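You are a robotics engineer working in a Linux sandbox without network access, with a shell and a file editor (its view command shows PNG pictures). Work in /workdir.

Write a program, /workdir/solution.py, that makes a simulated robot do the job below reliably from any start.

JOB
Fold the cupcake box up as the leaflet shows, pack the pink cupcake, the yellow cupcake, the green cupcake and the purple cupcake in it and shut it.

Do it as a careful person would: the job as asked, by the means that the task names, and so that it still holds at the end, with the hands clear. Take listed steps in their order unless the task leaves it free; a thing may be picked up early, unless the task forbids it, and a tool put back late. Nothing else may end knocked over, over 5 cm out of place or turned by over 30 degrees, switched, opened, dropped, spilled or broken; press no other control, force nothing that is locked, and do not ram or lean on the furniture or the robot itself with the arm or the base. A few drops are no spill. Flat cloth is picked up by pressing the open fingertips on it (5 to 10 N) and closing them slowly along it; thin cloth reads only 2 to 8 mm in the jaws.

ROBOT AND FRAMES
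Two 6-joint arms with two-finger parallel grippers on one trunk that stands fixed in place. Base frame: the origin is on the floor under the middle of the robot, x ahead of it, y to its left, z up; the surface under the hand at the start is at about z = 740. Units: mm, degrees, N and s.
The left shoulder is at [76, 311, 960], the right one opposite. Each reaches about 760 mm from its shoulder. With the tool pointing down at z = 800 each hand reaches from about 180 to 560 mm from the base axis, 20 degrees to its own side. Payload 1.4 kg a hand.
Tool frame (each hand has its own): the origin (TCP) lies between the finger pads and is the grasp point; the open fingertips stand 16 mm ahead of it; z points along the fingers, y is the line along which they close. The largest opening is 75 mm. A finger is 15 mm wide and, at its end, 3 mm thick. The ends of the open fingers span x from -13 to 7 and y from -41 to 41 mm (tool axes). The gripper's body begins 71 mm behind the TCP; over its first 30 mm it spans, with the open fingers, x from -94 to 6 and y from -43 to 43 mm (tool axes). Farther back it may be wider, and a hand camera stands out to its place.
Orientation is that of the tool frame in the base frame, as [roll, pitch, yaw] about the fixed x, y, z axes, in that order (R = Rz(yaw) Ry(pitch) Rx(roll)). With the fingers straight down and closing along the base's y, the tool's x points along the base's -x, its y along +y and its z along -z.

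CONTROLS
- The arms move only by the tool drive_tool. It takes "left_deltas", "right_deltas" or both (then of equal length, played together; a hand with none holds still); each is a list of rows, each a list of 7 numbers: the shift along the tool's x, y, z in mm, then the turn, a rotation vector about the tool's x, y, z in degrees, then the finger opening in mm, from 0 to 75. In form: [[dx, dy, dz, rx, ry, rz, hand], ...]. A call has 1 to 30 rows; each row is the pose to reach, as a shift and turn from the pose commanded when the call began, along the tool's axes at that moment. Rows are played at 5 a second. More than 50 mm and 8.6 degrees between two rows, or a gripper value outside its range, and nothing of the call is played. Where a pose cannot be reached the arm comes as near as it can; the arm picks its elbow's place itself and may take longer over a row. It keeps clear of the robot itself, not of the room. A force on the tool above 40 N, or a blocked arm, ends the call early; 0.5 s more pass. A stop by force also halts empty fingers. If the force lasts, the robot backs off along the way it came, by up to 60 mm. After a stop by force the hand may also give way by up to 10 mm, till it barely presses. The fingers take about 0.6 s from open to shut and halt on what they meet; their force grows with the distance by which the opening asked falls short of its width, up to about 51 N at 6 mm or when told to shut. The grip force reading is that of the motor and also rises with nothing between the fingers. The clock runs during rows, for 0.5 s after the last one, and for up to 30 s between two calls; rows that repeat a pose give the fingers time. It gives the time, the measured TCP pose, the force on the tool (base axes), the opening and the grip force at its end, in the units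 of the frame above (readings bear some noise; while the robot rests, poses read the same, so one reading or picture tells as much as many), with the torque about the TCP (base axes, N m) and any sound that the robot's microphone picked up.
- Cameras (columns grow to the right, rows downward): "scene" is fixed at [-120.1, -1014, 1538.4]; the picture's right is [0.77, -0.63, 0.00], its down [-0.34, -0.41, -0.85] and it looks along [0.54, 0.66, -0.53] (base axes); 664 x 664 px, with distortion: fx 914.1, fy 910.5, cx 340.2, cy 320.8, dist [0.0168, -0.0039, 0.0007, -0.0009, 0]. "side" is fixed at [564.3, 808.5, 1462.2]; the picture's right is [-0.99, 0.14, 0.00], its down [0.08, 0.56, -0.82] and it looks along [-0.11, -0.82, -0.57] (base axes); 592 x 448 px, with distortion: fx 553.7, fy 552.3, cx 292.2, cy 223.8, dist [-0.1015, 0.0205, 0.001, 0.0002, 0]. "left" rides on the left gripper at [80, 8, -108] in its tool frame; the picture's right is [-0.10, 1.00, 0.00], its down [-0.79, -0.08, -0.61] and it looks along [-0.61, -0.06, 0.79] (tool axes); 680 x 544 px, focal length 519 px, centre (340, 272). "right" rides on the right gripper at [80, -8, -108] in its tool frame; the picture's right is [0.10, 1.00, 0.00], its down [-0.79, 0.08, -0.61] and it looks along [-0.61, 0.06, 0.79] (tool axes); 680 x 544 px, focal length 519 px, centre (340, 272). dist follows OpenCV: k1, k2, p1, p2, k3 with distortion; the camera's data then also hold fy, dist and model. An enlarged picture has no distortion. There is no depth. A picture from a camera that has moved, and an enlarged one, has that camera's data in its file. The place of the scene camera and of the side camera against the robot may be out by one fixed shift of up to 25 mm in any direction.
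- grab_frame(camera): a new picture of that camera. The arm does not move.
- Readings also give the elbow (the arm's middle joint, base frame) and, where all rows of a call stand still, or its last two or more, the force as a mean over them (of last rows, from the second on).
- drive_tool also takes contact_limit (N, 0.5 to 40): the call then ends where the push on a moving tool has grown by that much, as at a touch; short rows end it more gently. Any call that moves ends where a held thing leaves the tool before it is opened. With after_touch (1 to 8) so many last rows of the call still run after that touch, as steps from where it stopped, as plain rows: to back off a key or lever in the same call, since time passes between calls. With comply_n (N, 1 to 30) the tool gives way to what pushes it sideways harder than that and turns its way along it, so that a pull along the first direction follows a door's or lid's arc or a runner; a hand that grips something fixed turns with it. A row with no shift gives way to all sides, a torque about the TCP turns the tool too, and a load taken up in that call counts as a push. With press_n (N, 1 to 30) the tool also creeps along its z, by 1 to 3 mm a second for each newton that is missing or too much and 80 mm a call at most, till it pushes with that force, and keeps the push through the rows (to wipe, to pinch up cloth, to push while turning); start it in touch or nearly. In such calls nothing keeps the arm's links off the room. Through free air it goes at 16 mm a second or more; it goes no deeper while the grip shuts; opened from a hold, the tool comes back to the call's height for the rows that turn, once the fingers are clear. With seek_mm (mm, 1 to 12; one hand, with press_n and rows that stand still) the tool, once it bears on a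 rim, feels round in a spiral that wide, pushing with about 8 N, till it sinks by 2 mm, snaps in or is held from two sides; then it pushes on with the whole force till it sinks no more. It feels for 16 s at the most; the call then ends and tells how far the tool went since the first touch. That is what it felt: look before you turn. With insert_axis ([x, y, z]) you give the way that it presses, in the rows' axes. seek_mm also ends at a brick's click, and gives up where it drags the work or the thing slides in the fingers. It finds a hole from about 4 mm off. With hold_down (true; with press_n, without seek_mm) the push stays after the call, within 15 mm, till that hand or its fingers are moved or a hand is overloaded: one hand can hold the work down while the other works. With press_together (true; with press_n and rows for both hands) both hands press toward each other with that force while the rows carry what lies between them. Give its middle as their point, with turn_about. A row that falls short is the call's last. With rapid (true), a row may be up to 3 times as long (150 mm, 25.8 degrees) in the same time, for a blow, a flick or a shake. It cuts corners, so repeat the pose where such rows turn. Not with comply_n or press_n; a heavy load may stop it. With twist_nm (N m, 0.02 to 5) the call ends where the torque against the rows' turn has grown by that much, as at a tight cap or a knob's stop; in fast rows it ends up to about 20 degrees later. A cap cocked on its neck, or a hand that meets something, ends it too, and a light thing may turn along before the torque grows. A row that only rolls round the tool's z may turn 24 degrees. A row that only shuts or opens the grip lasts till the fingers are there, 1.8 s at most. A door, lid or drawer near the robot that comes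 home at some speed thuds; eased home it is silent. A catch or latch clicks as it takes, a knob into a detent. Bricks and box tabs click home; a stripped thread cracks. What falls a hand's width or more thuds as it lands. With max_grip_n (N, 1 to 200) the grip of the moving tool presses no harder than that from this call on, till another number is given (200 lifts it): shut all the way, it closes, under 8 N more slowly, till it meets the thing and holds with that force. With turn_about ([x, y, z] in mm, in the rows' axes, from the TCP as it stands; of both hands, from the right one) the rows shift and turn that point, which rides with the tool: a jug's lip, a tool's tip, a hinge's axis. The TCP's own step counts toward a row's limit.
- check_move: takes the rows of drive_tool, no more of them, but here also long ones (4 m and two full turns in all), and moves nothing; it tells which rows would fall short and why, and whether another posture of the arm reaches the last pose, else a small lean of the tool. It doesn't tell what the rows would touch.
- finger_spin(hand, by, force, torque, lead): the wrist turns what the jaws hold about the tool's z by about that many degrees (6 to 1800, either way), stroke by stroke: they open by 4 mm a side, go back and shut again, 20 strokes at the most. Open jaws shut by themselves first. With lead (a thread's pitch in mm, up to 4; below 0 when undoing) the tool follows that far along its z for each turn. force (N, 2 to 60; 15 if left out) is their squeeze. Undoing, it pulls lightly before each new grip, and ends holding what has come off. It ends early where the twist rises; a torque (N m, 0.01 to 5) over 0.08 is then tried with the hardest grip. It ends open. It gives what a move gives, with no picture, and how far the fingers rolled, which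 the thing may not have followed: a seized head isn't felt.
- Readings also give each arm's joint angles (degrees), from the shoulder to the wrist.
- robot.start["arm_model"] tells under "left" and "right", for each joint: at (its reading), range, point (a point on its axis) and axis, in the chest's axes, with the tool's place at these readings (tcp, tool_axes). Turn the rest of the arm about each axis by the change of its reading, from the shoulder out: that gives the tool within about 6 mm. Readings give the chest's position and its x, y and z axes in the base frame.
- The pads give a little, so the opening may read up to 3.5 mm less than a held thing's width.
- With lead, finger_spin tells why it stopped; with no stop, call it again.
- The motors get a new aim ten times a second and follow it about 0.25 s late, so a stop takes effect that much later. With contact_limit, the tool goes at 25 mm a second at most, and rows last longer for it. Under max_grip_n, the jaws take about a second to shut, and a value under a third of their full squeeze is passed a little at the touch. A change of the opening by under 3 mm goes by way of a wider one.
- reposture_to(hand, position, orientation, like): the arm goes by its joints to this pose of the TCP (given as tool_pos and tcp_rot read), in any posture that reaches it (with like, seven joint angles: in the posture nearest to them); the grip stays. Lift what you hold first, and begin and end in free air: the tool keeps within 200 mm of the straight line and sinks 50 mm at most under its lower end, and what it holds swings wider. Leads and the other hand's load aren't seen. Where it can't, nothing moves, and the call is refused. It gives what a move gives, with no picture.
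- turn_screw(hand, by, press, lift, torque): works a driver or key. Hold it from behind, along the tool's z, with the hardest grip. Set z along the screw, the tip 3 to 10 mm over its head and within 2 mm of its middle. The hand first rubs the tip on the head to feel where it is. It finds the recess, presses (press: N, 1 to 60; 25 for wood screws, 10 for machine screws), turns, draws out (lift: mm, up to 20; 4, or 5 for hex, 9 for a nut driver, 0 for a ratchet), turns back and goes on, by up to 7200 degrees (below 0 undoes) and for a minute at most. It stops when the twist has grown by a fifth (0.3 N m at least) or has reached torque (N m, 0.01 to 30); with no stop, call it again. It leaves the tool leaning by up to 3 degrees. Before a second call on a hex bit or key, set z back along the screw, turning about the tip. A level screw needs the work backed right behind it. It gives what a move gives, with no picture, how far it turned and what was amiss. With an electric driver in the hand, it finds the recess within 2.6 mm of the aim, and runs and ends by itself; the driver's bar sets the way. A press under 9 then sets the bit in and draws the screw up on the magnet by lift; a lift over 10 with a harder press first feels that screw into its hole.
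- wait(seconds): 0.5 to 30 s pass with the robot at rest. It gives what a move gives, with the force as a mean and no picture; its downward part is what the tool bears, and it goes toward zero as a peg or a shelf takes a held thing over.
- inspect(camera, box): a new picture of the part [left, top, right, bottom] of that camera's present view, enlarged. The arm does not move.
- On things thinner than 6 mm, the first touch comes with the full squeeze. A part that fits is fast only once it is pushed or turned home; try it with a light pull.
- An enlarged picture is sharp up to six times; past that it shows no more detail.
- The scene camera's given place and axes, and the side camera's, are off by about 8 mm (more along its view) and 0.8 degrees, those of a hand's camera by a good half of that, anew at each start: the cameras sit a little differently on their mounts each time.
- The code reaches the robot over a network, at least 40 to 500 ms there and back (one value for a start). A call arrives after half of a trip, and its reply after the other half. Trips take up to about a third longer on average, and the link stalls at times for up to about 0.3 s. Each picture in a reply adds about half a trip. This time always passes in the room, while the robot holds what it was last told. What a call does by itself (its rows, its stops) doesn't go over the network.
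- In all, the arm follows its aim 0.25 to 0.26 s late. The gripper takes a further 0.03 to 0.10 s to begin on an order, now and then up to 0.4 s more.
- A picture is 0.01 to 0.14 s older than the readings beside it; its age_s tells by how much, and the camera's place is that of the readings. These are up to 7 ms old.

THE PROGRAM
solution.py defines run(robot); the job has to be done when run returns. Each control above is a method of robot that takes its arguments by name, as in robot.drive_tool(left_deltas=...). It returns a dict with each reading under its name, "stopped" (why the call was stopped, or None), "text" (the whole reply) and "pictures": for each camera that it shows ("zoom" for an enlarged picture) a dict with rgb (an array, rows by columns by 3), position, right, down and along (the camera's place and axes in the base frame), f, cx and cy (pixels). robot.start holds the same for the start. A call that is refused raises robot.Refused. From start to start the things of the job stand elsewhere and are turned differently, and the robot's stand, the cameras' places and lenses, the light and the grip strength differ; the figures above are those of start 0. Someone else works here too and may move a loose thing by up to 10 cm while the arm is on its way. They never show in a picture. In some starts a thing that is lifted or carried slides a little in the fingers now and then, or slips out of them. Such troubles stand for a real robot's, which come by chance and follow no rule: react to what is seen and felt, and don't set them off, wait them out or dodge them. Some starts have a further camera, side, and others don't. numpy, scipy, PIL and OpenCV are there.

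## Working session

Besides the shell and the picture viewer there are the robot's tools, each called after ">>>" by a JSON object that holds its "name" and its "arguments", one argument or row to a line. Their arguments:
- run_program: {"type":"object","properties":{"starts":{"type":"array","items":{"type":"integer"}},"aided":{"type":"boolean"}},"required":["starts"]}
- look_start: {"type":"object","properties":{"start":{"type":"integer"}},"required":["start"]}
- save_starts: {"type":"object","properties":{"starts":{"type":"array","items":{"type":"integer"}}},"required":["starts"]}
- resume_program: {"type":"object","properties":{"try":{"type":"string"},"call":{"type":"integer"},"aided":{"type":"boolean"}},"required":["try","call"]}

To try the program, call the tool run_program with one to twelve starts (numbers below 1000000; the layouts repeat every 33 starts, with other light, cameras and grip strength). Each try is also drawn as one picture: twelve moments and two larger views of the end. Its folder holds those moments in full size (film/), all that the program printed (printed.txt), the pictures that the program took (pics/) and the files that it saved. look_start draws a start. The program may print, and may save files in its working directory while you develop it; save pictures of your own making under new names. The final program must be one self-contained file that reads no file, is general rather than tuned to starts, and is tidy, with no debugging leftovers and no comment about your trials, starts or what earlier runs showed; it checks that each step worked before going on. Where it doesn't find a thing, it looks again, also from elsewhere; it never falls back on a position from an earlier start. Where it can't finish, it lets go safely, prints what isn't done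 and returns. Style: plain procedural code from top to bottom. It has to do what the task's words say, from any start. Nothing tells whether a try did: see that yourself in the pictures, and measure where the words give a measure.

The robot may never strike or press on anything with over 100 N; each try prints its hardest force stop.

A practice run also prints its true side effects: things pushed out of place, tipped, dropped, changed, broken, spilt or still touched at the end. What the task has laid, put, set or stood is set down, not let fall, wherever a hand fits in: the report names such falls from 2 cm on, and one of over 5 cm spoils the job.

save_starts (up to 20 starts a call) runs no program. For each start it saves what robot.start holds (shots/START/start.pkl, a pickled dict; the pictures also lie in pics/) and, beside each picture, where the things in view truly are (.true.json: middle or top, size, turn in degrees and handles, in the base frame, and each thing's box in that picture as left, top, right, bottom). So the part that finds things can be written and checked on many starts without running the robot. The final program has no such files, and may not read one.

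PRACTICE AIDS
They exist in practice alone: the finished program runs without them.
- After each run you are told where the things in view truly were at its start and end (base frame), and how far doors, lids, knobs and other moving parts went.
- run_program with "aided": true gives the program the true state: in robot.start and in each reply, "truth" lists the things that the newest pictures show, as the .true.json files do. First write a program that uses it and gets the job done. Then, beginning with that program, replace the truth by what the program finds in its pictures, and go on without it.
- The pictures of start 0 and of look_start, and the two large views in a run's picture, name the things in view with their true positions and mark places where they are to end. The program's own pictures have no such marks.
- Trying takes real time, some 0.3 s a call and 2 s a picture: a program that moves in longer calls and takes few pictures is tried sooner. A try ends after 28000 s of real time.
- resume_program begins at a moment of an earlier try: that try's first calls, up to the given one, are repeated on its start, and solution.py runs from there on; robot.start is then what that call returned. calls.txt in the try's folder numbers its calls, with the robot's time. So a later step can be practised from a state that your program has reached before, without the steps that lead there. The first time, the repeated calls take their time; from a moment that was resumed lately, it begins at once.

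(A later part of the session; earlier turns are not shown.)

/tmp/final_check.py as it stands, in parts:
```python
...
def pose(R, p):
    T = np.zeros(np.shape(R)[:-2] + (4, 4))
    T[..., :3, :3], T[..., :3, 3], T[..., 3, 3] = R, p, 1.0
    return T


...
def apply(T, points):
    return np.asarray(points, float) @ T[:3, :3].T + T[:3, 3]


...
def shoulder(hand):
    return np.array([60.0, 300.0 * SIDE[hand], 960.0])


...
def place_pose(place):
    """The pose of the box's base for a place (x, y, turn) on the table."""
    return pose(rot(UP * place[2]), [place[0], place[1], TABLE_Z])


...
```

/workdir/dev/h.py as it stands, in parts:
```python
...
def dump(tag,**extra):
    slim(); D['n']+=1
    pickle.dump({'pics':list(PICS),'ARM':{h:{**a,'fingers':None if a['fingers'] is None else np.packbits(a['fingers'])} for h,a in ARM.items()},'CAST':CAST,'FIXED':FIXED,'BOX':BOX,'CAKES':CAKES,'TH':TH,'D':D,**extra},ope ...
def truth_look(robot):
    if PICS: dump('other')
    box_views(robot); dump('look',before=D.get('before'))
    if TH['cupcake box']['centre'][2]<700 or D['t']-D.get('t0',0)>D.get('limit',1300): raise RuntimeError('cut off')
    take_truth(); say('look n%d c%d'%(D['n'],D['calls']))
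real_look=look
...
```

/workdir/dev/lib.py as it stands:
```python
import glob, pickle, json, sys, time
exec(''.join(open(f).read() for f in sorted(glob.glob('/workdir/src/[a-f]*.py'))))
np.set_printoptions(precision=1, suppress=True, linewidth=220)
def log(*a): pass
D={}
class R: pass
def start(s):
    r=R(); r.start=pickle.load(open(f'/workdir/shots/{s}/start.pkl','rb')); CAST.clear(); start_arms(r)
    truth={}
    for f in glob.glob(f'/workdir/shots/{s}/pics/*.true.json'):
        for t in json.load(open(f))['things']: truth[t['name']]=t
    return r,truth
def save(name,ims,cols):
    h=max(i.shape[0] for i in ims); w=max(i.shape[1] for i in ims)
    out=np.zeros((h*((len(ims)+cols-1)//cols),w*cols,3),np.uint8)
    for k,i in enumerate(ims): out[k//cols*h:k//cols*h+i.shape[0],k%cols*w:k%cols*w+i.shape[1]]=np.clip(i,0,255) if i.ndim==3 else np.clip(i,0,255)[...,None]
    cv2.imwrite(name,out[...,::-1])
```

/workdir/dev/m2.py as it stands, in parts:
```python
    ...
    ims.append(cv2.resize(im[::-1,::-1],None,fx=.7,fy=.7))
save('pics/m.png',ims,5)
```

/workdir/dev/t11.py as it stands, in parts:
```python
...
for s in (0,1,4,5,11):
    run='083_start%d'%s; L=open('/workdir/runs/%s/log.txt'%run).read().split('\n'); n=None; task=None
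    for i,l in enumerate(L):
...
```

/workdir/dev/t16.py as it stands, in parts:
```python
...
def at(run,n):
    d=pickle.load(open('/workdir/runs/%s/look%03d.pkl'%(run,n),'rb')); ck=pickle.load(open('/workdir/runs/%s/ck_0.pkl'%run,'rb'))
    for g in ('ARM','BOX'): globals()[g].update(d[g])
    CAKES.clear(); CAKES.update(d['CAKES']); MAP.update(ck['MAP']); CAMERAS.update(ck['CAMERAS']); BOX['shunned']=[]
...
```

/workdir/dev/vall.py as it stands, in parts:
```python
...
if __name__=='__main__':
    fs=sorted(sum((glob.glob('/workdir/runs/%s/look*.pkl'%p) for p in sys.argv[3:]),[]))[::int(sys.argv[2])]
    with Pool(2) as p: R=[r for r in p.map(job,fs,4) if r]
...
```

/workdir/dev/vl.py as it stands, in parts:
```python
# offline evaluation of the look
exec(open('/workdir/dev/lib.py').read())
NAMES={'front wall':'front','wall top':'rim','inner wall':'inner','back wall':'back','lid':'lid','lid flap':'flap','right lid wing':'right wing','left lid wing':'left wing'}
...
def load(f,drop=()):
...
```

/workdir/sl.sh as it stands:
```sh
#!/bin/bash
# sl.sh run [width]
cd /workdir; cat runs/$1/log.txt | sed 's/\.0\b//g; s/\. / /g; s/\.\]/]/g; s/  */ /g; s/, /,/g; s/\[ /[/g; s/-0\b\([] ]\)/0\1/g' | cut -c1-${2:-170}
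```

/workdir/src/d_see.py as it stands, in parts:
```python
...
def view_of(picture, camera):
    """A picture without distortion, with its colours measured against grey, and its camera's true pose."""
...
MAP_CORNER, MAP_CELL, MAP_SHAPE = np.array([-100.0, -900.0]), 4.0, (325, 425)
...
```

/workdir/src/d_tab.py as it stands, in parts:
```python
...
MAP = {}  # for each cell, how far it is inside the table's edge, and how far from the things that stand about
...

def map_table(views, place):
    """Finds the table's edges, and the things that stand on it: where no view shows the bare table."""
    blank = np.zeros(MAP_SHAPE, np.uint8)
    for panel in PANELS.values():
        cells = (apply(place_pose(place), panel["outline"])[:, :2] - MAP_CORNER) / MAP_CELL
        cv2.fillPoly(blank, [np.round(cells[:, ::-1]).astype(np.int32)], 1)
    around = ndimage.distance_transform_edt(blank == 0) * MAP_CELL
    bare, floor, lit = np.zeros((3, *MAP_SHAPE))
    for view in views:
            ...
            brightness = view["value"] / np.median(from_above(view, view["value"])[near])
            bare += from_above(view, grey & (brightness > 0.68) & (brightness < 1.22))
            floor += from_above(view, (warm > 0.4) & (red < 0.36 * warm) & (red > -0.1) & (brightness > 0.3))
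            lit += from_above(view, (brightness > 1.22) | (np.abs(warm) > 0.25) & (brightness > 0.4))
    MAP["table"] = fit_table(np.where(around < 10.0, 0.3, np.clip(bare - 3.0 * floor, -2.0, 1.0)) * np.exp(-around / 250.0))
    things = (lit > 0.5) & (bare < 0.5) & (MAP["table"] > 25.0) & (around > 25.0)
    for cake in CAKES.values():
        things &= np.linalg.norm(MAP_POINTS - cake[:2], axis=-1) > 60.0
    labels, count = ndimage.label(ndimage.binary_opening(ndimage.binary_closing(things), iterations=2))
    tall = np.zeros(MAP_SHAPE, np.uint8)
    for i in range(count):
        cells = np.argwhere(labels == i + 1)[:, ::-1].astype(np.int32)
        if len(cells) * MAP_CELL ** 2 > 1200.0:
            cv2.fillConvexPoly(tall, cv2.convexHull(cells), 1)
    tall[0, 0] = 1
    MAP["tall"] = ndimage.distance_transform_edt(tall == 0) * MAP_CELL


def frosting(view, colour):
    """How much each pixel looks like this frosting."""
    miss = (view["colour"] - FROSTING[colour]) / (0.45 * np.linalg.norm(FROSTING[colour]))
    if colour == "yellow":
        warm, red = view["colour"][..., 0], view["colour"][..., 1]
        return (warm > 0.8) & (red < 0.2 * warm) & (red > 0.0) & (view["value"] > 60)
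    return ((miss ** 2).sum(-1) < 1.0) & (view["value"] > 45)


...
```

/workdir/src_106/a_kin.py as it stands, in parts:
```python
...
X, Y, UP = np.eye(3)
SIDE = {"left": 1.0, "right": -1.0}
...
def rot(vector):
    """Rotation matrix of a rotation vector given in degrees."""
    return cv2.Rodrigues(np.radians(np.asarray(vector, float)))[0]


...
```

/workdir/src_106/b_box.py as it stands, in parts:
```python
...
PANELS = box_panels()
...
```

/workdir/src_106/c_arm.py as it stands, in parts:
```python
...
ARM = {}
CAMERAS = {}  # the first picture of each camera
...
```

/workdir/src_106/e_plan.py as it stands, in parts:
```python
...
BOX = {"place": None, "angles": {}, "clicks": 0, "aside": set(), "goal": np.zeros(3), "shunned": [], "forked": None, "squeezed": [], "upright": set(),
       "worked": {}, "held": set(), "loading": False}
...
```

```bash
cd /workdir && ./sl.sh 107_start23 260 | sed -n '423,462p'; echo ------; ./sl.sh 107_start28 200 | grep -n "TROUBLE\|MARK\|ODD\|place\|aside\|transfer\|==" | cut -c1-170 | head -120
```

```text
MARK 5 call 748 t1914 {'drive_tool': (500,1125),'grab_frame': (127,114),'inspect': (98,90),'wait': (23,118)} cpu 189 rss 340
== shut_task () t1914
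 place [356 -239 344] -> [[440,40,15]] 0.3s
 way right [10] margin 16
near t1924 r [-77 -35 36] e [1 0 1] F [0 1 -1] w40 
take t1925 r [-74 -34 37] e [1 1 2] F [1 0 -2] w2 
work t1929 r [-40 225 38] e [4 3 3] F [2 4 -1] w2 
left t1931 r [-36 205 77] e [0 -1 -4] F [0 -1 1] w40 
look n54 c760 t1939 box(451,39,373) 
 carried 1 [451 40 374] for [440 40 375]
look n55 c764 t1939 
 transfer pink [580 280 740] [411 69.9 743 ] left (0,-3,10) margin 8
 arrive t1958 l [180 200 77] e [-2 1 7] F [0 1 -1] w74 
 arrive t1960 l [180 200 77] e [-2 1 7] F [0 0 -1] w74 
 miss [-0.3 -3.4 0 ]
 arrive t1965 l [183 197 15] e [1 1 5] F [1 0 1] w74 
at t1965 l [183 197 15] e [1 1 5] F [1 0 1] w74 
grip t1970 l [183 197 11] e [1 1 1] F [-1 1 -1] w41 
over t1972 l [182 197 65] e [0 0 -5] F [1 1 0] w42 
 ODD ['left hand out of reach,approached as far as the arm can: row 8 (row 8: joint 4 at its end (1 is at the shoulder); short by 11 mm and 1 degrees)']
 ODD ['left hand out of reach,approached as far as the arm can: row 1 (row 1: joint 4 at its end (1 is at the shoulder); short by 6 mm and 0 degrees)']
TROUBLE an arm was held up: it fell short
state t1976 l [140 150 139] e [0 0 0] F [-1 0 0] w42 r [-273 -259 356] e [0 0 0] F [0 0 0] w75 
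 ODD ['heard: thud,thud']
anchor t1988 l [-101 351 270] e [0 1 0] F [-1 0 0] w75 
anchor t1989 r [-273 -258 356] e [0 0 0] F [0 0 0] w75 
look n57 c785 t1989 
 transfer pink [580 280 740] [410.9 69.9 743 ] left (0,-3,10) margin 8
 arrive t2005 l [183 198 73] e [1 -1 3] F [1 0 0] w75 
 miss None
TROUBLE the pink cupcake is not to be seen
state t2039 l [-190 234 332] e [0 -1 1] F [-1 0 0] w75 r [-241 -265 291] e [1 2 2] F [1 0 0] w75 
look n59 c826 t2046 
 transfer pink [580 280 740] [411 70 743] left (0,-3,10) margin 8
 arrive t2064 l [184 199 72] e [1 -1 2] F [0 0 0] w75 
 miss None
TROUBLE the pink cupcake is not to be seen
state t2099 l [-190 236 331] e [0 0 0] F [0 0 -1] w75 r [-242 -269 289] e [0 -2 -1] F [0 1 0] w75 
look n61 c867 t2106 
 transfer pink [580 280 740] [411 70 743] left (0,-3,10) margin 8
------
7:MARK 0 call 40 t88 {'drive_tool': (20,35),'grab_frame': (18,24),'inspect': (2,3)} cpu 12 rss 337
8:aside yellow [574.5 167.9 740 ] [580 280 740]
9: transfer yellow [574.5 167.9 740 ] [580 280 740] left (24,2,10) margin 12
23:aside pink [445.2 120.1 740 ] [640 340 740]
24: transfer pink [445.2 120.1 740 ] [640 340 740] left (35,4,10) margin 12
38:aside purple [621.3 -20.8 740 ] [520 220 740]
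39: transfer purple [621.3 -20.8 740 ] [520 220 740] left (44,8,14) margin 10
52:aside green [633.9 -103.9 740 ] [260 -540 740]
53: transfer green [633.9 -103.9 740 ] [260 -540 740] right (35,4,10) margin 12
60: ODD ['heard: thud,thud']
68:MARK 1 call 128 t305 {'drive_tool': (80,148),'grab_frame': (38,47),'inspect': (10,10)} cpu 27 rss 337
69:== lever_task ('right side',55) t305
70: place [415 -132 152] -> [[480,-80,150]] 0.4s
83:== fold_task ('right side',104) t391
84: place [465 -94 152] -> [[480,-80,150]] 1.0s
98:== tilt_task ('left side',55) t465
99: place [494 -87 151] -> [[480,-40,45]] 3.4s
121:== fold_task ('left side',104) t577
122: place [479 -47 45] -> [] 0.6s
130:== squeeze_task ('right side',155) t623
131: place [489 -36 46] -> [[480,-40,105],[400,-40,165]] 7.5s
151:== squeeze_task ('right side',172) t721
152: place [407 -42 164] -> [] 0.2s
158:== squeeze_task ('left side',155) t763
159: place [424 -51 161] -> [[320,40,225]] 1.7s
172:== squeeze_task ('left side',172) t829
173: place [325 37 224] -> [[400,80,270]] 0.7s
186:MARK 2 call 334 t901 {'drive_tool': (214,451),'grab_frame': (70,76),'inspect': (42,42),'wait': (8,46)} cpu 84 rss 337
187:== ear_task ('right back ear',155) t901
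188: place [399 70 269] -> [[440,0,240]] 0.5s
203:== ear_task ('right front ear',155) t998
204: place [448 11 244] -> [[440,-200,330]] 0.8s
219:== ear_task ('left front ear',155) t1098
220: place [435 -193 329] -> [[360,-160,15]] 0.6s
235:== ear_task ('left back ear',155) t1198
236: place [368 -159 376] -> [[360,-120,330],[400,-40,300]] 2.2s
258:MARK 3 call 470 t1329 {'drive_tool': (310,711),'grab_frame': (88,92),'inspect': (60,59),'wait': (12,86)} cpu 122 rss 337
259:== tilt_task ('front',28.5) t1329
260: place [407 -47 297] -> [[400,-120,315]] 3.4s
275:== roll_task () t1413
276: place [400 -123 314] -> [[440,-160,330],[440,-80,345]] 0.8s
298: ODD ['heard: click,click']
302:== rim_task (-76,25) t1519
303: place [441 -78 345] -> [] 0.6s
309:MARK 4 call 549 t1542 {'drive_tool': (363,835),'grab_frame': (100,104),'inspect': (72,72),'wait': (14,89)} cpu 146 rss 337
310:== tilt_task ('left wing',55) t1542
311: place [441 -79 345] -> [[400,-200,330]] 0.7s
326:== fold_task ('left wing',104) t1614
327: place [408 -189 329] -> [[400,-200,330]] 0.6s
341:== tilt_task ('right wing',55) t1670
342: place [405 -198 328] -> [[360,80,225]] 0.9s
357:== fold_task ('right wing',104) t1755
358: place [369 82 225] -> [] 0.3s
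365:== tilt_task ('flap',55) t1797
366: place [377 88 226] -> [[520,-120,315],[560,-160,30]] 3.2s
381: place [564 -153 390] -> [[560,-160,30]] 1.5s
389: place [571 -150 390] -> [[560,-160,30]] 1.4s
397: place [573 -152 390] -> [[560,-160,30]] 3.3s
405:TROUBLE the box does not go where it should
408:== tilt_task ('flap',55) t1954
409: place [574 -152 390] -> [[560,-160,30]] 1.7s
417: place [573 -152 390] -> [[560,-160,30]] 1.6s
425: place [572 -153 390] -> [[560,-160,30]] 1.4s
433: place [572 -153 390] -> [[560,-160,30]] 2.1s
441:TROUBLE the box does not go where it should
444:== tilt_task ('flap',55) t2079
445: place [573 -154 390] -> [[560,-160,30]] 1.4s
453: place [574 -154 390] -> [[560,-160,30]] 1.8s
461: place [574 -153 390] -> [[560,-160,30]] 3.1s
469: place [572 -153 390] -> [[560,-160,30]] 1.5s
477:TROUBLE the box does not go where it should
480:== tilt_task ('flap',55) t2206
481: place [573 -153 390] -> [[440,-240,30]] 2.3s
496:== fold_task ('flap',95) t2306
497: place [450 -232 389] -> [[440,-200,15]] 0.5s
511:== squeeze_task ('left wing',172) t2367
512: place [440 -213 375] -> [] 1.3s
518:== squeeze_task ('right wing',172) t2407
519: place [440 -214 375] -> [[280,-80,255]] 3.1s
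532:== raise_task (50,) t2485
533: place [277 -80 256] -> [[280,0,195]] 0.7s
548:== bend_task () t2553
549: place [278 -1 197] -> [[440,40,165]] 3.6s
563:MARK 5 call 961 t2640 {'drive_tool': (630,1495),'grab_frame': (168,170),'inspect': (140,142),'wait': (23,131)} cpu 264 rss 337
564:== shut_task () t2640
565: place [436 47 166] -> [] 0.7s
567: transfer pink [640 340 740] [457.3 0.9 743 ] left (44,8,14) margin 11
581: transfer yellow [580 280 740] [395.2 16.3 743 ] left (24,2,10) margin 12
595: transfer green [161 -499.3 740 ] [472.9 62.9 743 ] right (24,2,10) margin -1
596: ODD ['stopped in row 16 (right hand): the force on the tool passed its limit at 40 N (the readings are from after the stop); the commanded pose is now the measured o
597:TROUBLE an arm was held up: stopped in row 16 (right hand): the force on the tool passed its limit at 40 N (the readings are from after the stop); the commanded pose 
603: transfer green [161 -499.3 740 ] [472.7 62.9 743 ] right (24,2,10) margin -1
604: ODD ['right hand out of reach,approached as far as the arm can: row 19 (row 19: joint 6 at its end (1 is at the shoulder); short by 36 mm and 2 degrees)']
605:TROUBLE an arm was held up: it fell short
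610: transfer green [161 -499.3 740 ] [473 63 743] right (24,2,10) margin -1
611: ODD ['right hand out of reach,approached as far as the arm can: row 17 (row 17: joint 6 at its end (1 is at the shoulder); short by 12 mm and 1 degrees)']
612:TROUBLE an arm was held up: it fell short
617: transfer green [161 -499.3 740 ] [473 63 743] right (24,2,10) margin -1
618: ODD ['right hand out of reach,approached as far as the arm can: row 17 (row 17: joint 6 at its end (1 is at the shoulder); short by 25 mm and 2 degrees)','stopped in
619:TROUBLE an arm was held up: stopped in row 17 (right hand): the force on the tool passed its limit at 40 N (the readings are from after the stop); the commanded pose 
624: transfer green [161 -499.3 740 ] [473.1 63 743 ] right (24,2,10) margin -1
625: ODD ['right hand out of reach,approached as far as the arm can: row 17 (row 17: joint 6 at its end (1 is at the shoulder); short by 37 mm and 2 degrees)']
626:TROUBLE an arm was held up: it fell short
631: transfer green [161 -499.3 740 ] [473 63 743] right (24,2,10) margin -1
632: ODD ['right hand out of reach,approached as far as the arm can: row 17 (row 17: joint 6 at its end (1 is at the shoulder); short by 25 mm and 2 degrees)']
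633:TROUBLE an arm was held up: it fell short
638: transfer green [161 -499.3 740 ] [473 63 743] right (24,2,10) margin -1
639: ODD ['right hand out of reach,approached as far as the arm can: row 17 (row 17: joint 6 at its end (1 is at the shoulder); short by 38 mm and 2 degrees)']
640:TROUBLE an arm was held up: it fell short
645: transfer green [161 -499.3 740 ] [473 63 743] right (24,2,10) margin -1
646: ODD ['right hand out of reach,approached as far as the arm can: row 17 (row 17: joint 6 at its end (1 is at the shoulder); short by 37 mm and 2 degrees)']
647:TROUBLE an arm was held up: it fell short
654:MARK end call 1093 t2938 {'drive_tool': (694,1639),'grab_frame': (196,198),'inspect': (164,168),'wait': (23,131),'reposture_to': (16,11)} cpu 315 rss 399
```

View /workdir/runs/107_start28/film.png

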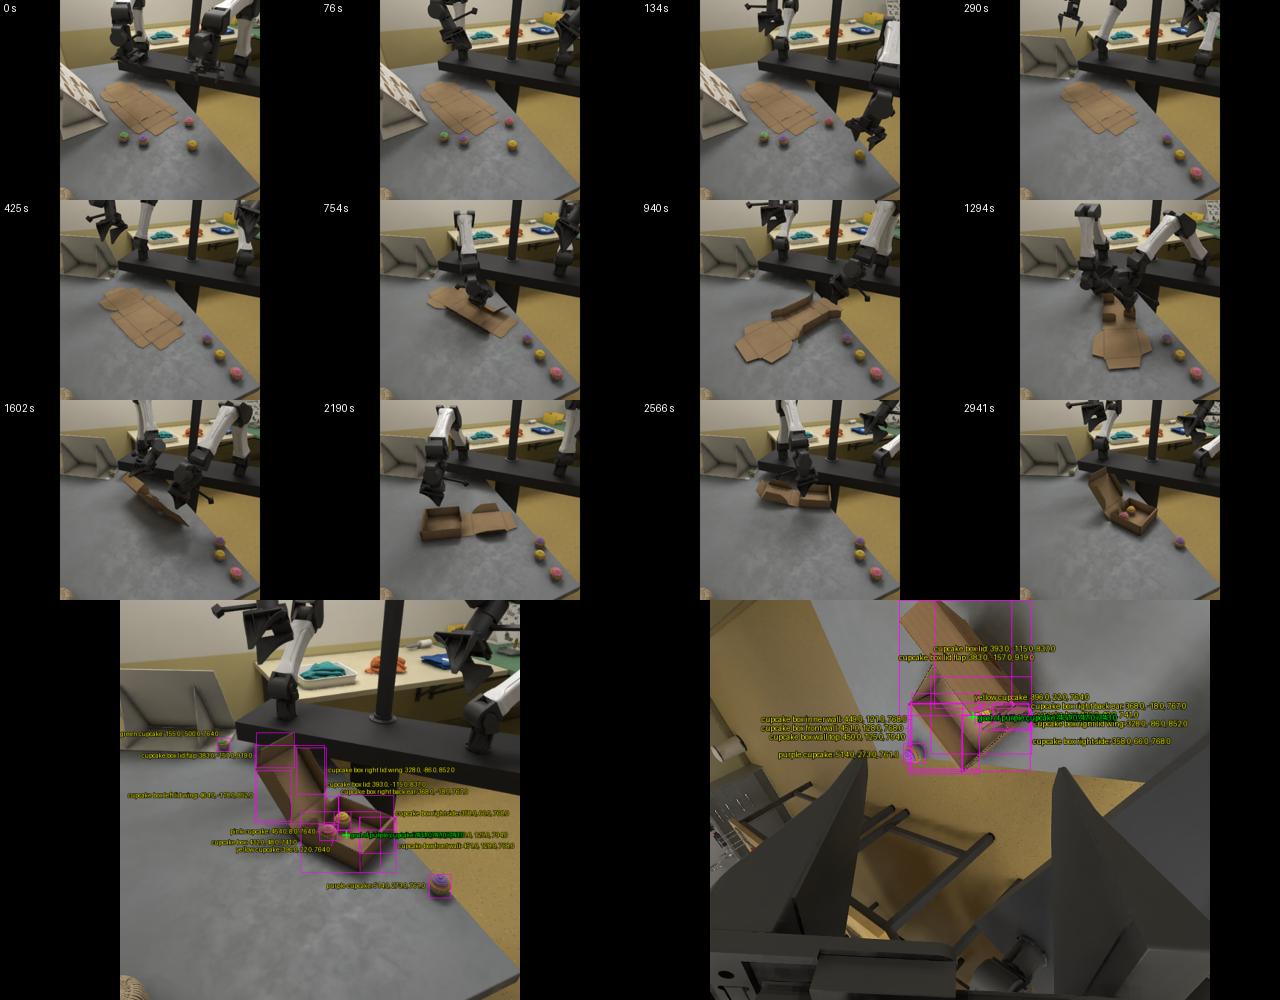

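```bash
cd /workdir && cat > dev/lf.py <<'EOF'
exec(open('/workdir/dev/lib.py').read())
import os
for run in sorted(glob.glob('/workdir/runs/089_*')+glob.glob('/workdir/runs/094_*')):
    out=[]; 
    for f in sorted(glob.glob(run+'/ck_*.pkl')):
        TH=pickle.load(open(f,'rb'))['TH']; t=TH.get('leaflet')
        k=(*t['centre'],t['yaw']) if t else None
        if not out or out[-1][1]!=k: out.append((f[-5],k))
    print(run[-11:],out,[k for k in TH if 'cupcake' not in k and 'now' not in TH[k]])
print(t)
EOF
python dev/lf.py; cat > dev/mp.py <<'EOF'
exec(open('/workdir/dev/lib.py').read())
ims=[]
for run in sys.argv[1:]:
    d=pickle.load(open('/workdir/runs/%s/ck_0.pkl'%run,'rb')); M=d['MAP']
    im=np.zeros((*MAP_SHAPE,3),np.uint8); im[M['table']>0]=(120,120,120); im[M['tall']==0]=(255,255,255)
    px=lambda p:np.round((np.asarray(p)[...,:2]-MAP_CORNER)/MAP_CELL).astype(np.int32)[...,::-1]
    for p in PANELS.values(): cv2.fillPoly(im,[px(apply(place_pose(d['BOX']['place']),p['outline']))],(170,120,70))
    for c in d['CAKES'].values(): cv2.circle(im,px(c).tolist(),5,(255,0,0),-1)
    for c in pickle.load(open('/workdir/runs/%s/ck_1.pkl'%run,'rb'))['CAKES'].values(): cv2.circle(im,px(c).tolist(),5,(0,255,0),1)
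    for h in SIDE: cv2.circle(im,px(shoulder(h)).tolist(),4,(0,0,255),-1)
    im=np.ascontiguousarray(im[::-1,::-1]); cv2.putText(im,run,(5,15),0,0.5,(255,255,0)); ims.append(im[50:,40:] if 0 else im)
save('pics/m.png',ims,4)
EOF
python dev/mp.py 107_start{20,21,22,23,24,25,26,27,28,29} 094_start{13,19}
```

```text
/089_start0 [('0', (790.0, -351.0, 873.0, -93.0)), ('5', (801.0, -373.0, 873.0, -94.0))] ['inside', 'leaflet', 'ball of twine']
/089_start1 [('0', None)] ['inside', 'ball of twine']
089_start14 [('0', (592.0, -393.0, 873.0, -135.0)), ('2', (593.0, -393.0, 873.0, -135.0))] ['inside', 'stapler', 'leaflet']
089_start16 [('0', (500.0, -518.0, 873.0, -131.0))] ['inside', 'leaflet', 'stapler', 'ball of twine']
089_start18 [('0', (528.0, -497.0, 873.0, -136.0)), ('3', (358.0, -558.0, 873.0, -100.0)), ('4', (310.0, -546.0, 873.0, -88.0)), ('5', (435.0, -602.0, 873.0, -129.0))] ['inside', 'leaflet', 'stapler', 'ball of twine']
/089_start4 [('0', None), ('1', (923.0, -114.0, 873.0, -88.0))] ['inside', 'ball of twine', 'leaflet']
/089_start7 [('0', None), ('1', (788.0, -166.0, 873.0, -77.0)), ('3', (793.0, -166.0, 873.0, -78.0))] ['inside', 'ball of twine', 'leaflet']
/089_start9 [('0', None), ('2', (767.0, -278.0, 873.0, -99.0)), ('3', (770.0, -279.0, 873.0, -100.0)), ('5', (775.0, -282.0, 873.0, -102.0))] ['inside', 'ball of twine', 'leaflet']
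094_start10 [('0', None), ('2', (795.0, -258.0, 873.0, -97.0)), ('5', (803.0, -258.0, 873.0, -98.0))] ['inside', 'ball of twine', 'leaflet']
094_start12 [('0', (747.0, -252.0, 873.0, -97.0)), ('2', (780.0, -254.0, 873.0, -102.0))] ['inside', 'leaflet', 'ball of twine']
094_start13 [('0', None), ('2', (701.0, -255.0, 873.0, -102.0)), ('3', (730.0, -258.0, 873.0, -97.0))] ['inside', 'ball of twine', 'leaflet']
094_start15 [('0', None), ('1', (770.0, -214.0, 873.0, -90.0)), ('d', (773.0, -214.0, 873.0, -89.0))] ['inside', 'ball of twine', 'leaflet']
094_start17 [('0', None), ('1', (846.0, -227.0, 873.0, -83.0))] ['inside', 'ball of twine', 'leaflet']
094_start19 [('0', None), ('2', (691.0, -346.0, 873.0, -79.0)), ('3', (744.0, -328.0, 873.0, -93.0))] ['inside', 'ball of twine', 'leaflet']
094_start34 [('0', None)] ['inside', 'ball of twine']
094_start35 [('0', None)] ['inside', 'ball of twine']
094_start38 [('0', (458.0, -518.0, 873.0, -142.0)), ('2', (472.0, -535.0, 873.0, -147.0)), ('4', (472.0, -536.0, 873.0, -147.0))] ['inside', 'leaflet', 'ball of twine', 'stapler']
094_start49 [('0', (500.0, -518.0, 873.0, -131.0)), ('5', (511.0, -531.0, 873.0, -135.0))] ['inside', 'leaflet', 'stapler', 'ball of twine']
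/094_start6 [('0', None)] ['inside', 'ball of twine']
/094_start8 [('0', (714.0, -16.0, 873.0, -93.0)), ('2', (719.0, -4.0, 873.0, -93.0)), ('3', (715.0, 7.0, 873.0, -95.0)), ('5', (721.0, 6.0, 873.0, -94.0))] ['inside', 'leaflet', 'ball of twine']
{'name': 'leaflet', 'centre': [721.0, 6.0, 873.0], 'size': [420.0, 193.0, 265.0], 'yaw': -94.0, 'tilt': 0, 'foot_top_z': [740.0, 1005.0]}
```

View /workdir/pics/m.png

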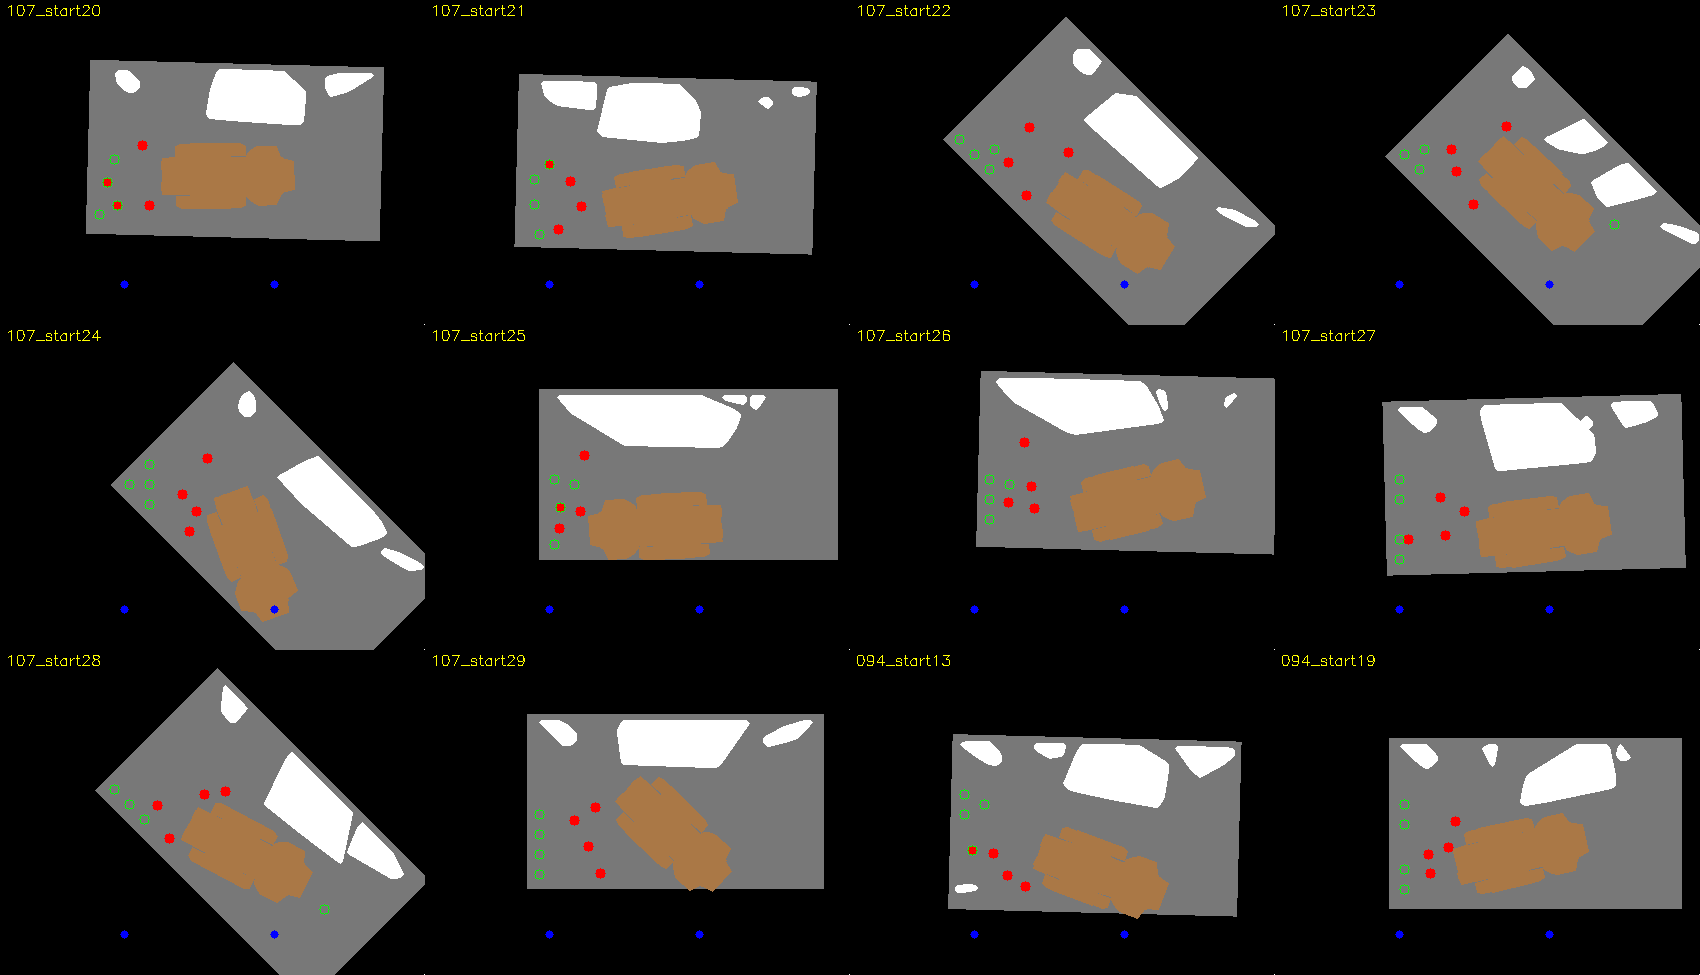

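```bash
cd /workdir && ls runs/094_start19 | grep -v "^look\|^other" ; sed -n '1,4p;200,203p' runs/094_start19/calls.txt | cut -c1-600; cat > dev/lf2.py <<'EOF'
exec(open('/workdir/dev/lib.py').read())
import re
for run in sys.argv[1:]:
    log_=open('/workdir/runs/%s/log.txt'%run).read().split('\n'); old=None
    for f in sorted(glob.glob('/workdir/runs/%s/look*.pkl'%run)):
        t=pickle.load(open(f,'rb'))['TH'].get('leaflet'); k=(*t['centre'][:2],t['yaw']) if t else None
        n=int(f[-7:-4])
        if k!=old and old and k and np.abs(np.subtract(k,old)).max()>2:
            i=next(i for i,l in enumerate(log_) if l.startswith('look n%d '%n)); j=max([j for j in range(i) if log_[j].startswith(('==','aside'))] or [0])
            print(run,n,old,k,log_[j],log_[j+1][:70],'CARRY' if 'carried' in log_[i+1] else '')
        old=k
EOF
python dev/lf2.py 089_start{0,14,18,7,9} 094_start{10,12,13,15,19,38,49,8}
```

```text
calls.txt
ck_0.pkl
ck_1.pkl
ck_2.pkl
ck_3.pkl
ck_4.pkl
ck_5.pkl
ck_6.pkl
ck_7.pkl
film
film.png
log.txt
pics
printed.txt
solution.py
survey001.pkl
1 4.8 s drive_tool
2 10.2 s drive_tool
3 10.5 s grab_frame
4 10.9 s grab_frame
200 521.8 s drive_tool
201 524.0 s drive_tool
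202 526.4 s drive_tool
203 528.9 s drive_tool
089_start0 41 (790.0, -351.0, -93.0) (801.0, -373.0, -94.0) == tilt_task ('right wing', 55.0) t1458    place [ 441. -116. -166.] -> [[440.0, -120.0, -150.0]] 0.3s 
089_start18 27 (528.0, -499.0, -137.0) (444.0, -563.0, -123.0) == ear_task ('left front ear', 155.0) t934    place [ 405.  -68. -116.] -> [[360.0, -40.0, -150.0], [400.0, -40.0 CARRY
089_start18 28 (444.0, -563.0, -123.0) (388.0, -554.0, -108.0) == ear_task ('left front ear', 155.0) t934    place [ 405.  -68. -116.] -> [[360.0, -40.0, -150.0], [400.0, -40.0 CARRY
089_start18 29 (388.0, -554.0, -108.0) (437.0, -564.0, -122.0) == ear_task ('left front ear', 155.0) t934    place [ 405.  -68. -116.] -> [[360.0, -40.0, -150.0], [400.0, -40.0 
089_start18 30 (437.0, -564.0, -122.0) (366.0, -555.0, -104.0) == ear_task ('left front ear', 155.0) t1034    place [ 380.  -33. -151.] -> [[360.0, -40.0, -180.0]] 0.6s CARRY
089_start18 31 (366.0, -555.0, -104.0) (414.0, -560.0, -115.0) == ear_task ('left front ear', 155.0) t1034    place [ 380.  -33. -151.] -> [[360.0, -40.0, -180.0]] 0.6s 
089_start18 32 (414.0, -560.0, -115.0) (364.0, -556.0, -102.0) == ear_task ('left front ear', 155.0) t1116    place [ 338.  -34. -151.] -> [[360.0, -40.0, -180.0]] 0.5s CARRY
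089_start18 33 (364.0, -556.0, -102.0) (409.0, -558.0, -113.0) == ear_task ('left front ear', 155.0) t1116    place [ 338.  -34. -151.] -> [[360.0, -40.0, -180.0]] 0.5s 
089_start18 34 (409.0, -558.0, -113.0) (361.0, -556.0, -102.0) == ear_task ('left front ear', 155.0) t1198    place [ 332.  -32. -153.] -> [[360.0, -40.0, -180.0]] 1.2s CARRY
089_start18 35 (361.0, -556.0, -102.0) (403.0, -556.0, -112.0) == ear_task ('left front ear', 155.0) t1198    place [ 332.  -32. -153.] -> [[360.0, -40.0, -180.0]] 1.2s 
089_start18 36 (403.0, -556.0, -112.0) (346.0, -547.0, -97.0) == ear_task ('left front ear', 155.0) t1281    place [ 327.  -32. -154.] -> [[320.0, 0.0, -180.0]] 0.5s CARRY
089_start18 37 (346.0, -547.0, -97.0) (358.0, -558.0, -100.0) == ear_task ('left front ear', 155.0) t1281    place [ 327.  -32. -154.] -> [[320.0, 0.0, -180.0]] 0.5s 
089_start18 38 (358.0, -558.0, -100.0) (310.0, -546.0, -88.0) == tilt_task ('front', 32.0) t1370    place [ 323.   -3. -173.] -> [[520.0, -160.0, -270.0], [360.0, 0.0, CARRY
089_start18 45 (310.0, -546.0, -88.0) (400.0, -566.0, -113.0) == tilt_task ('left wing', 55.0) t1581    place [ 363.  -11. -358.] -> [[360.0, -200.0, -375.0], [400.0, -240 CARRY
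089_start18 49 (400.0, -566.0, -113.0) (398.0, -581.0, -117.0) == tilt_task ('right wing', 55.0) t1707    place [ 407. -225. -392.] -> [[360.0, 0.0, -495.0]] 1.6s 
089_start18 57 (398.0, -581.0, -117.0) (411.0, -590.0, -122.0) == squeeze_task ('right wing', 172.0) t2035    place [ 490. -158. -331.] -> [[600.0, -200.0, -240.0]] 2.0s CARRY
089_start18 59 (411.0, -590.0, -122.0) (426.0, -599.0, -127.0) == raise_task (50.0,) t2103    place [ 604. -182. -241.] -> [[560.0, -80.0, -210.0]] 0.4s CARRY
089_start18 62 (426.0, -599.0, -127.0) (435.0, -602.0, -129.0) == bend_task () t2174    place [ 570.  -89. -211.] -> [[520.0, 0.0, -210.0]] 10.9s 
089_start7 31 (788.0, -166.0, -77.0) (793.0, -166.0, -78.0) == ear_task ('right front ear', 155.0) t950    place [ 457. -348. -326.] -> [[440.0, -320.0, -375.0]] 0.6s 
089_start9 25 (767.0, -278.0, -99.0) (770.0, -279.0, -100.0) == ear_task ('left back ear', 155.0) t764    place [396.  29. 269.] -> [[440.0, 40.0, 300.0]] 4.9s CARRY
089_start9 42 (770.0, -279.0, -100.0) (775.0, -282.0, -102.0) == tilt_task ('right wing', 55.0) t1377    place [419. -89. 330.] -> [[360.0, -40.0, 270.0], [400.0, 0.0, 225. CARRY
094_start10 42 (795.0, -258.0, -97.0) (803.0, -258.0, -98.0) == tilt_task ('right wing', 55.0) t1420    place [415. -81. 330.] -> [[360.0, -40.0, 270.0], [400.0, 0.0, 225. 
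094_start12 14 (747.0, -252.0, -97.0) (780.0, -254.0, -102.0) == lever_task ('right side', 55.0) t375    place [ 386.  -15. -102.] -> [[400.0, 0.0, -105.0]] 0.3s 
094_start13 10 (689.0, -248.0, -99.0) (691.0, -251.0, -100.0) == lever_task ('right side', 55.0) t237    place [ 326. -142.  160.] -> [[480.0, -40.0, 150.0]] 3.3s 
094_start13 11 (691.0, -251.0, -100.0) (698.0, -254.0, -102.0) == fold_task ('right side', 104.0) t340    place [479. -48. 151.] -> [[520.0, -40.0, 150.0]] 2.0s CARRY
094_start13 12 (698.0, -254.0, -102.0) (701.0, -255.0, -102.0) == fold_task ('right side', 104.0) t340    place [479. -48. 151.] -> [[520.0, -40.0, 150.0]] 2.0s 
094_start13 31 (701.0, -255.0, -102.0) (730.0, -258.0, -97.0) == ear_task ('right front ear', 155.0) t1071    place [ 356. -121.  162.] -> [[440.0, 0.0, 135.0]] 2.5s 
094_start19 32 (691.0, -346.0, -79.0) (744.0, -328.0, -93.0) == ear_task ('left front ear', 155.0) t965    place [ 387.   43. -168.] -> [] 0.9s 
094_start38 15 (458.0, -518.0, -142.0) (472.0, -535.0, -147.0) == tilt_task ('left side', 55.0) t371    place [ 468. -147.  129.] -> [[360.0, -40.0, 180.0], [400.0, -80.0, CARRY
094_start49 47 (501.0, -519.0, -131.0) (501.0, -522.0, -132.0) == tilt_task ('right wing', 55.0) t1432    place [323. -29. 178.] -> [[400.0, 0.0, 210.0]] 1.1s 
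094_start49 49 (501.0, -523.0, -132.0) (511.0, -531.0, -135.0) == tilt_task ('left wing', 55.0) t1536    place [412.  -7. 209.] -> [[360.0, -160.0, 285.0], [360.0, -200.0,  CARRY
094_start8 12 (714.0, -16.0, -93.0) (719.0, -4.0, -93.0) == fold_task ('left side', 104.0) t316    place [ 397. -161. -136.] -> [[320.0, -120.0, -135.0]] 0.3s 
094_start8 28 (719.0, -4.0, -93.0) (715.0, 7.0, -95.0) == ear_task ('right front ear', 155.0) t856    place [ 419. -478.    1.] -> [[360.0, -280.0, -30.0]] 0.4s 
094_start8 43 (715.0, 7.0, -95.0) (721.0, 6.0, -94.0) == tilt_task ('left wing', 55.0) t1384    place [ 413. -121. -150.] -> [[320.0, -440.0, -45.0], [400.0, -200. 
```

```bash
cd /workdir && for s in 20 21 24 25 27; do echo "=== $s"; ./sl.sh 107_start$s 170 | grep -B7 -A3 "^TROUBLE" | cut -c1-170; done
```

```text
=== 20
look n15 c198 t456 rs=82 
== squeeze_task ('right side',172) t456
 place [476 -111 -210] -> [] 0.4s
 way right [4] margin 12
near t468 r [55 1 1] e [3 1 -4] F [-1 1 -16] w75 
work t475 r [21 3 14] e [-6 3 5] F [-1 0 -20] w28 
 ODD ['stopped in row 2 (right hand): the force on the tool passed its limit at 40 N (the readings are from after the stop); the commanded pose is now the measured one']
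TROUBLE an arm was held up: stopped in row 2 (right hand): the force on the tool passed its limit at 40 N (the readings are from after the stop); the commanded pose is no
state t486 l [394 -223 326] e [0 0 0] F [-1 1 0] w75 r [26 2 13] e [0 0 0] F [1 -1 -1] w33 
anchor t491 l [394 -223 326] e [0 0 0] F [1 0 0] w75 
anchor t495 r [82 276 333] e [-1 0 -1] F [0 1 0] w75 
--
look n32 c426 t1064 box(444,-1,-45) 
 carried 1 [444 -2 -45] for [440 0 -45]
 way left [21,35] margin 12
hold t1081 r [57 -117 0] e [-1 -2 -5] F [1 4 -18] w0 
near t1087 l [-75 56 39] e [0 1 4] F [-1 0 -1] w40 
take t1088 l [-77 55 38] e [-2 0 3] F [3 0 -1] w2 
 ODD ['stopped in row 10 (left hand): the held thing left the tool; the commanded pose is now the measured one']
TROUBLE an arm was held up: stopped in row 10 (left hand): the held thing left the tool; the commanded pose is now the measured one
state t1090 l [-76 32 80] e [0 0 0] F [0 0 -1] w0 r [57 -111 8] e [0 0 0] F [0 0 0] w0 
anchor t1101 l [-344 168 267] e [-1 1 -2] F [1 0 0] w75 
anchor t1107 r [159 -327 269] e [1 0 2] F [0 0 0] w75 
=== 21
 way right [54] margin 16
near t494 r [1 29 6] e [1 -1 -1] F [-2 2 -9] w0 
work t496 r [-56 82 8] e [-2 3 1] F [-2 1 -2] w0 
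left t498 r [-51 77 68] e [2 -1 -4] F [1 0 1] w0 
look n17 c233 t504 box(469,-421,-195) 
 carried 1 [469 -422 -195] for [480 -440 -195]
 place [469 -422 -195] -> [[480,-440,135]] 1.3s
TROUBLE the box cannot be moved that way
state t504 l [345 -614 292] e [1 0 0] F [0 -1 1] w75 r [180 15 313] e [0 -2 1] F [0 1 -1] w74 
look n18 c237 t504 
== fold_task ('right side',104) t504
=== 24
look n17 c241 t634 rs=81 
== squeeze_task ('right side',172) t634
 place [484 -113 149] -> [] 0.4s
 way right [4] margin 11
near t648 r [58 2 3] e [5 2 -2] F [-1 0 -18] w74 
work t656 r [25 4 12] e [-2 4 3] F [-1 0 -19] w27 
 ODD ['stopped in row 2 (right hand): the force on the tool passed its limit at 40 N (the readings are from after the stop); the commanded pose is now the measured one']
TROUBLE an arm was held up: stopped in row 2 (right hand): the force on the tool passed its limit at 40 N (the readings are from after the stop); the commanded pose is no
state t668 l [397 -214 320] e [0 0 0] F [0 0 -1] w75 r [32 2 17] e [0 0 0] F [0 1 0] w33 
anchor t673 l [397 -214 320] e [0 0 0] F [1 0 0] w75 
anchor t678 r [44 329 305] e [0 1 -1] F [-1 1 1] w75 
=== 25
left t306 r [141 1 101] e [-2 1 -7] F [-5 -1 0] w0 
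look n11 c152 t322 ls=4 
== lever_task ('left side',55) t322
 place [516 -202 -18] -> [] 0.9s
 way right [0,18] margin 6
hold t339 l [-108 0 1] e [-2 0 -3] F [4 -1 -17] w0 
 ODD ['stopped in row 24 (right hand): the arm was blocked (hand on something outside); the commanded pose is now the measured one']
TROUBLE an arm was held up: stopped in row 24 (right hand): the arm was blocked (hand on something outside); the commanded pose is now the measured one
state t354 l [-103 -4 7] e [0 0 0] F [0 -1 -1] w0 r [144 0 8] e [0 0 0] F [0 1 0] w0 
anchor t365 l [-351 394 372] e [0 1 1] F [-1 1 -1] w74 
anchor t374 r [-165 -257 349] e [-1 0 1] F [-1 0 -2] w75 
=== 27
left t891 l [53 24 80] e [1 1 -5] F [-1 0 0] w40 
look n25 c348 t895 box(354,35,-149) lbe=-3 
 carried 1 [354 36 -150] for [360 40 -150]
 way left [0] margin 7
near t908 l [-54 -1 3] e [-2 -1 -3] F [0 0 -16] w75 
work t915 l [-28 -3 10] e [-1 -3 1] F [3 -1 -18] w29 
 ODD ['stopped in row 2 (left hand): the force on the tool passed its limit at 40 N (the readings are from after the stop); the commanded pose is now the measured one']
TROUBLE an arm was held up: stopped in row 2 (left hand): the force on the tool passed its limit at 40 N (the readings are from after the stop); the commanded pose is now
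state t926 l [-36 3 15] e [0 0 0] F [1 0 1] w33 r [218 234 299] e [0 0 0] F [0 1 -1] w75 
anchor t934 l [-29 -255 301] e [0 0 0] F [0 -1 1] w75 
anchor t935 r [218 234 299] e [0 0 0] F [0 0 0] w75 
```

>>> {"name": "save_starts", "arguments": {
  "starts": [20,21,22,23,24,25,26,27,28,29]
}}

```text
shots/20: start.pkl, pics/000_scene.true.json, pics/000_right.true.json, pics/000_left.true.json, pics/000_side.true.json
shots/21: start.pkl, pics/000_scene.true.json, pics/000_right.true.json, pics/000_left.true.json, pics/000_side.true.json
shots/22: start.pkl, pics/000_scene.true.json, pics/000_right.true.json, pics/000_left.true.json, pics/000_side.true.json
shots/23: start.pkl, pics/000_scene.true.json, pics/000_right.true.json, pics/000_left.true.json, pics/000_side.true.json
shots/24: start.pkl, pics/000_scene.true.json, pics/000_right.true.json, pics/000_left.true.json, pics/000_side.true.json
shots/25: start.pkl, pics/000_scene.true.json, pics/000_right.true.json, pics/000_left.true.json, pics/000_side.true.json
shots/26: start.pkl, pics/000_scene.true.json, pics/000_right.true.json, pics/000_left.true.json, pics/000_side.true.json
shots/27: start.pkl, pics/000_scene.true.json, pics/000_right.true.json, pics/000_left.true.json, pics/000_side.true.json
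shots/28: start.pkl, pics/000_scene.true.json, pics/000_right.true.json, pics/000_left.true.json, pics/000_side.true.json
shots/29: start.pkl, pics/000_scene.true.json, pics/000_right.true.json, pics/000_left.true.json, pics/000_side.true.json
```

```bash
cd /workdir && cat > dev/sv.py <<'EOF'
# survey loader
exec(open('/workdir/dev/lib.py').read())
import os
RUNS=['089_start%d'%i for i in (0,1,4,7,9,14,16,18)]+['094_start%d'%i for i in (6,8,10,12,13,15,17,19,34,35,38,49)]+['107_start%d'%i for i in range(20,30)]
def true_things(run):
    s=int(run.split('start')[1]); out={}
    for f in sorted(glob.glob('/workdir/runs/%s/ck_*.pkl'%run),reverse=True): out.update(pickle.load(open(f,'rb'))['TH'])
    for f in glob.glob('/workdir/shots/%d/pics/*.true.json'%(s%33)): out.update({t['name']:t for t in json.load(open(f))['things']})
    return {k:t for k,t in out.items() if k in('leaflet','stapler','ball of twine')}
def load_survey(run,pics=True):
    d=pickle.load(open('/workdir/runs/%s/survey001.pkl'%run,'rb')); k=pickle.load(open('/workdir/runs/%s/ck_0.pkl'%run,'rb'))
    for g in ('ARM','CAST','FIXED','BOX','CAKES','CAMERAS','MAP'): globals()[g].clear(); globals()[g].update(k[g])
    views=[]; last={h:ARM[h]['reading'] for h in ARM}
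    for c,p,readings in d['pics'] if pics else []:
        if p['f']>1.05*CAMERAS[c]['f']: continue
        for h in ARM: ARM[h]['reading']=readings[h]
        views.append(view_of({**p,'rgb':cv2.imdecode(p['rgb'],1)[...,::-1]},c))
    for h in ARM: ARM[h]['reading']=last[h]
    return views
px=lambda p:np.round((np.asarray(p)[...,:2]-MAP_CORNER)/MAP_CELL).astype(np.int32)[...,::-1]
def corners(t): return apply(pose(rot(UP*t['yaw']),t['centre']),[[x*t['size'][0]/2,y*t['size'][1]/2,0] for x,y in ((-1,-1),(1,-1),(1,1),(-1,1))])
EOF
cat > dev/mp2.py <<'EOF'
exec(open('/workdir/dev/sv.py').read())
src=open('/workdir/src/d_tab.py').read(); src=src[src.index('def map_table'):src.index('def frosting')].replace("    labels, count =","    D.update(bare=bare,lit=lit,things=things,around=around)\n    labels, count =")
exec(src)
ims=[]; keep={}
for run in RUNS:
    views=load_survey(run); map_table(views,BOX['place']); keep[run]={k:D[k].astype(np.float16) for k in('bare','lit','around')}; keep[run]['table']=MAP['table']
    im=np.zeros((*MAP_SHAPE,3),np.uint8); im[MAP['table']>0]=(90,90,90); im[(MAP['table']>0)&(D['bare']<0.5)]=(40,40,110); im[MAP['tall']==0]=(180,180,120); im[D['things']]=(255,255,255)
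    for t in true_things(run).values(): cv2.polylines(im,[px(corners(t))],True,(255,0,0))
    im=np.ascontiguousarray(im[::-1,::-1][5:215,100:420]); cv2.putText(im,run[9:],(5,15),0,0.5,(255,255,0)); ims.append(im)
save('pics/m.png',ims,5); pickle.dump(keep,open('/tmp/maps.pkl','wb'))
EOF
time python dev/mp2.py; python - <<'EOF'
import json,glob
for f in glob.glob('/workdir/shots/23/pics/*.true.json'):
    for t in json.load(open(f))['things']:
        if 'cupcake' not in t['name']: print(t)
EOF
```

```text
real	0m30.315s
user	0m27.349s
sys	0m4.132s
```

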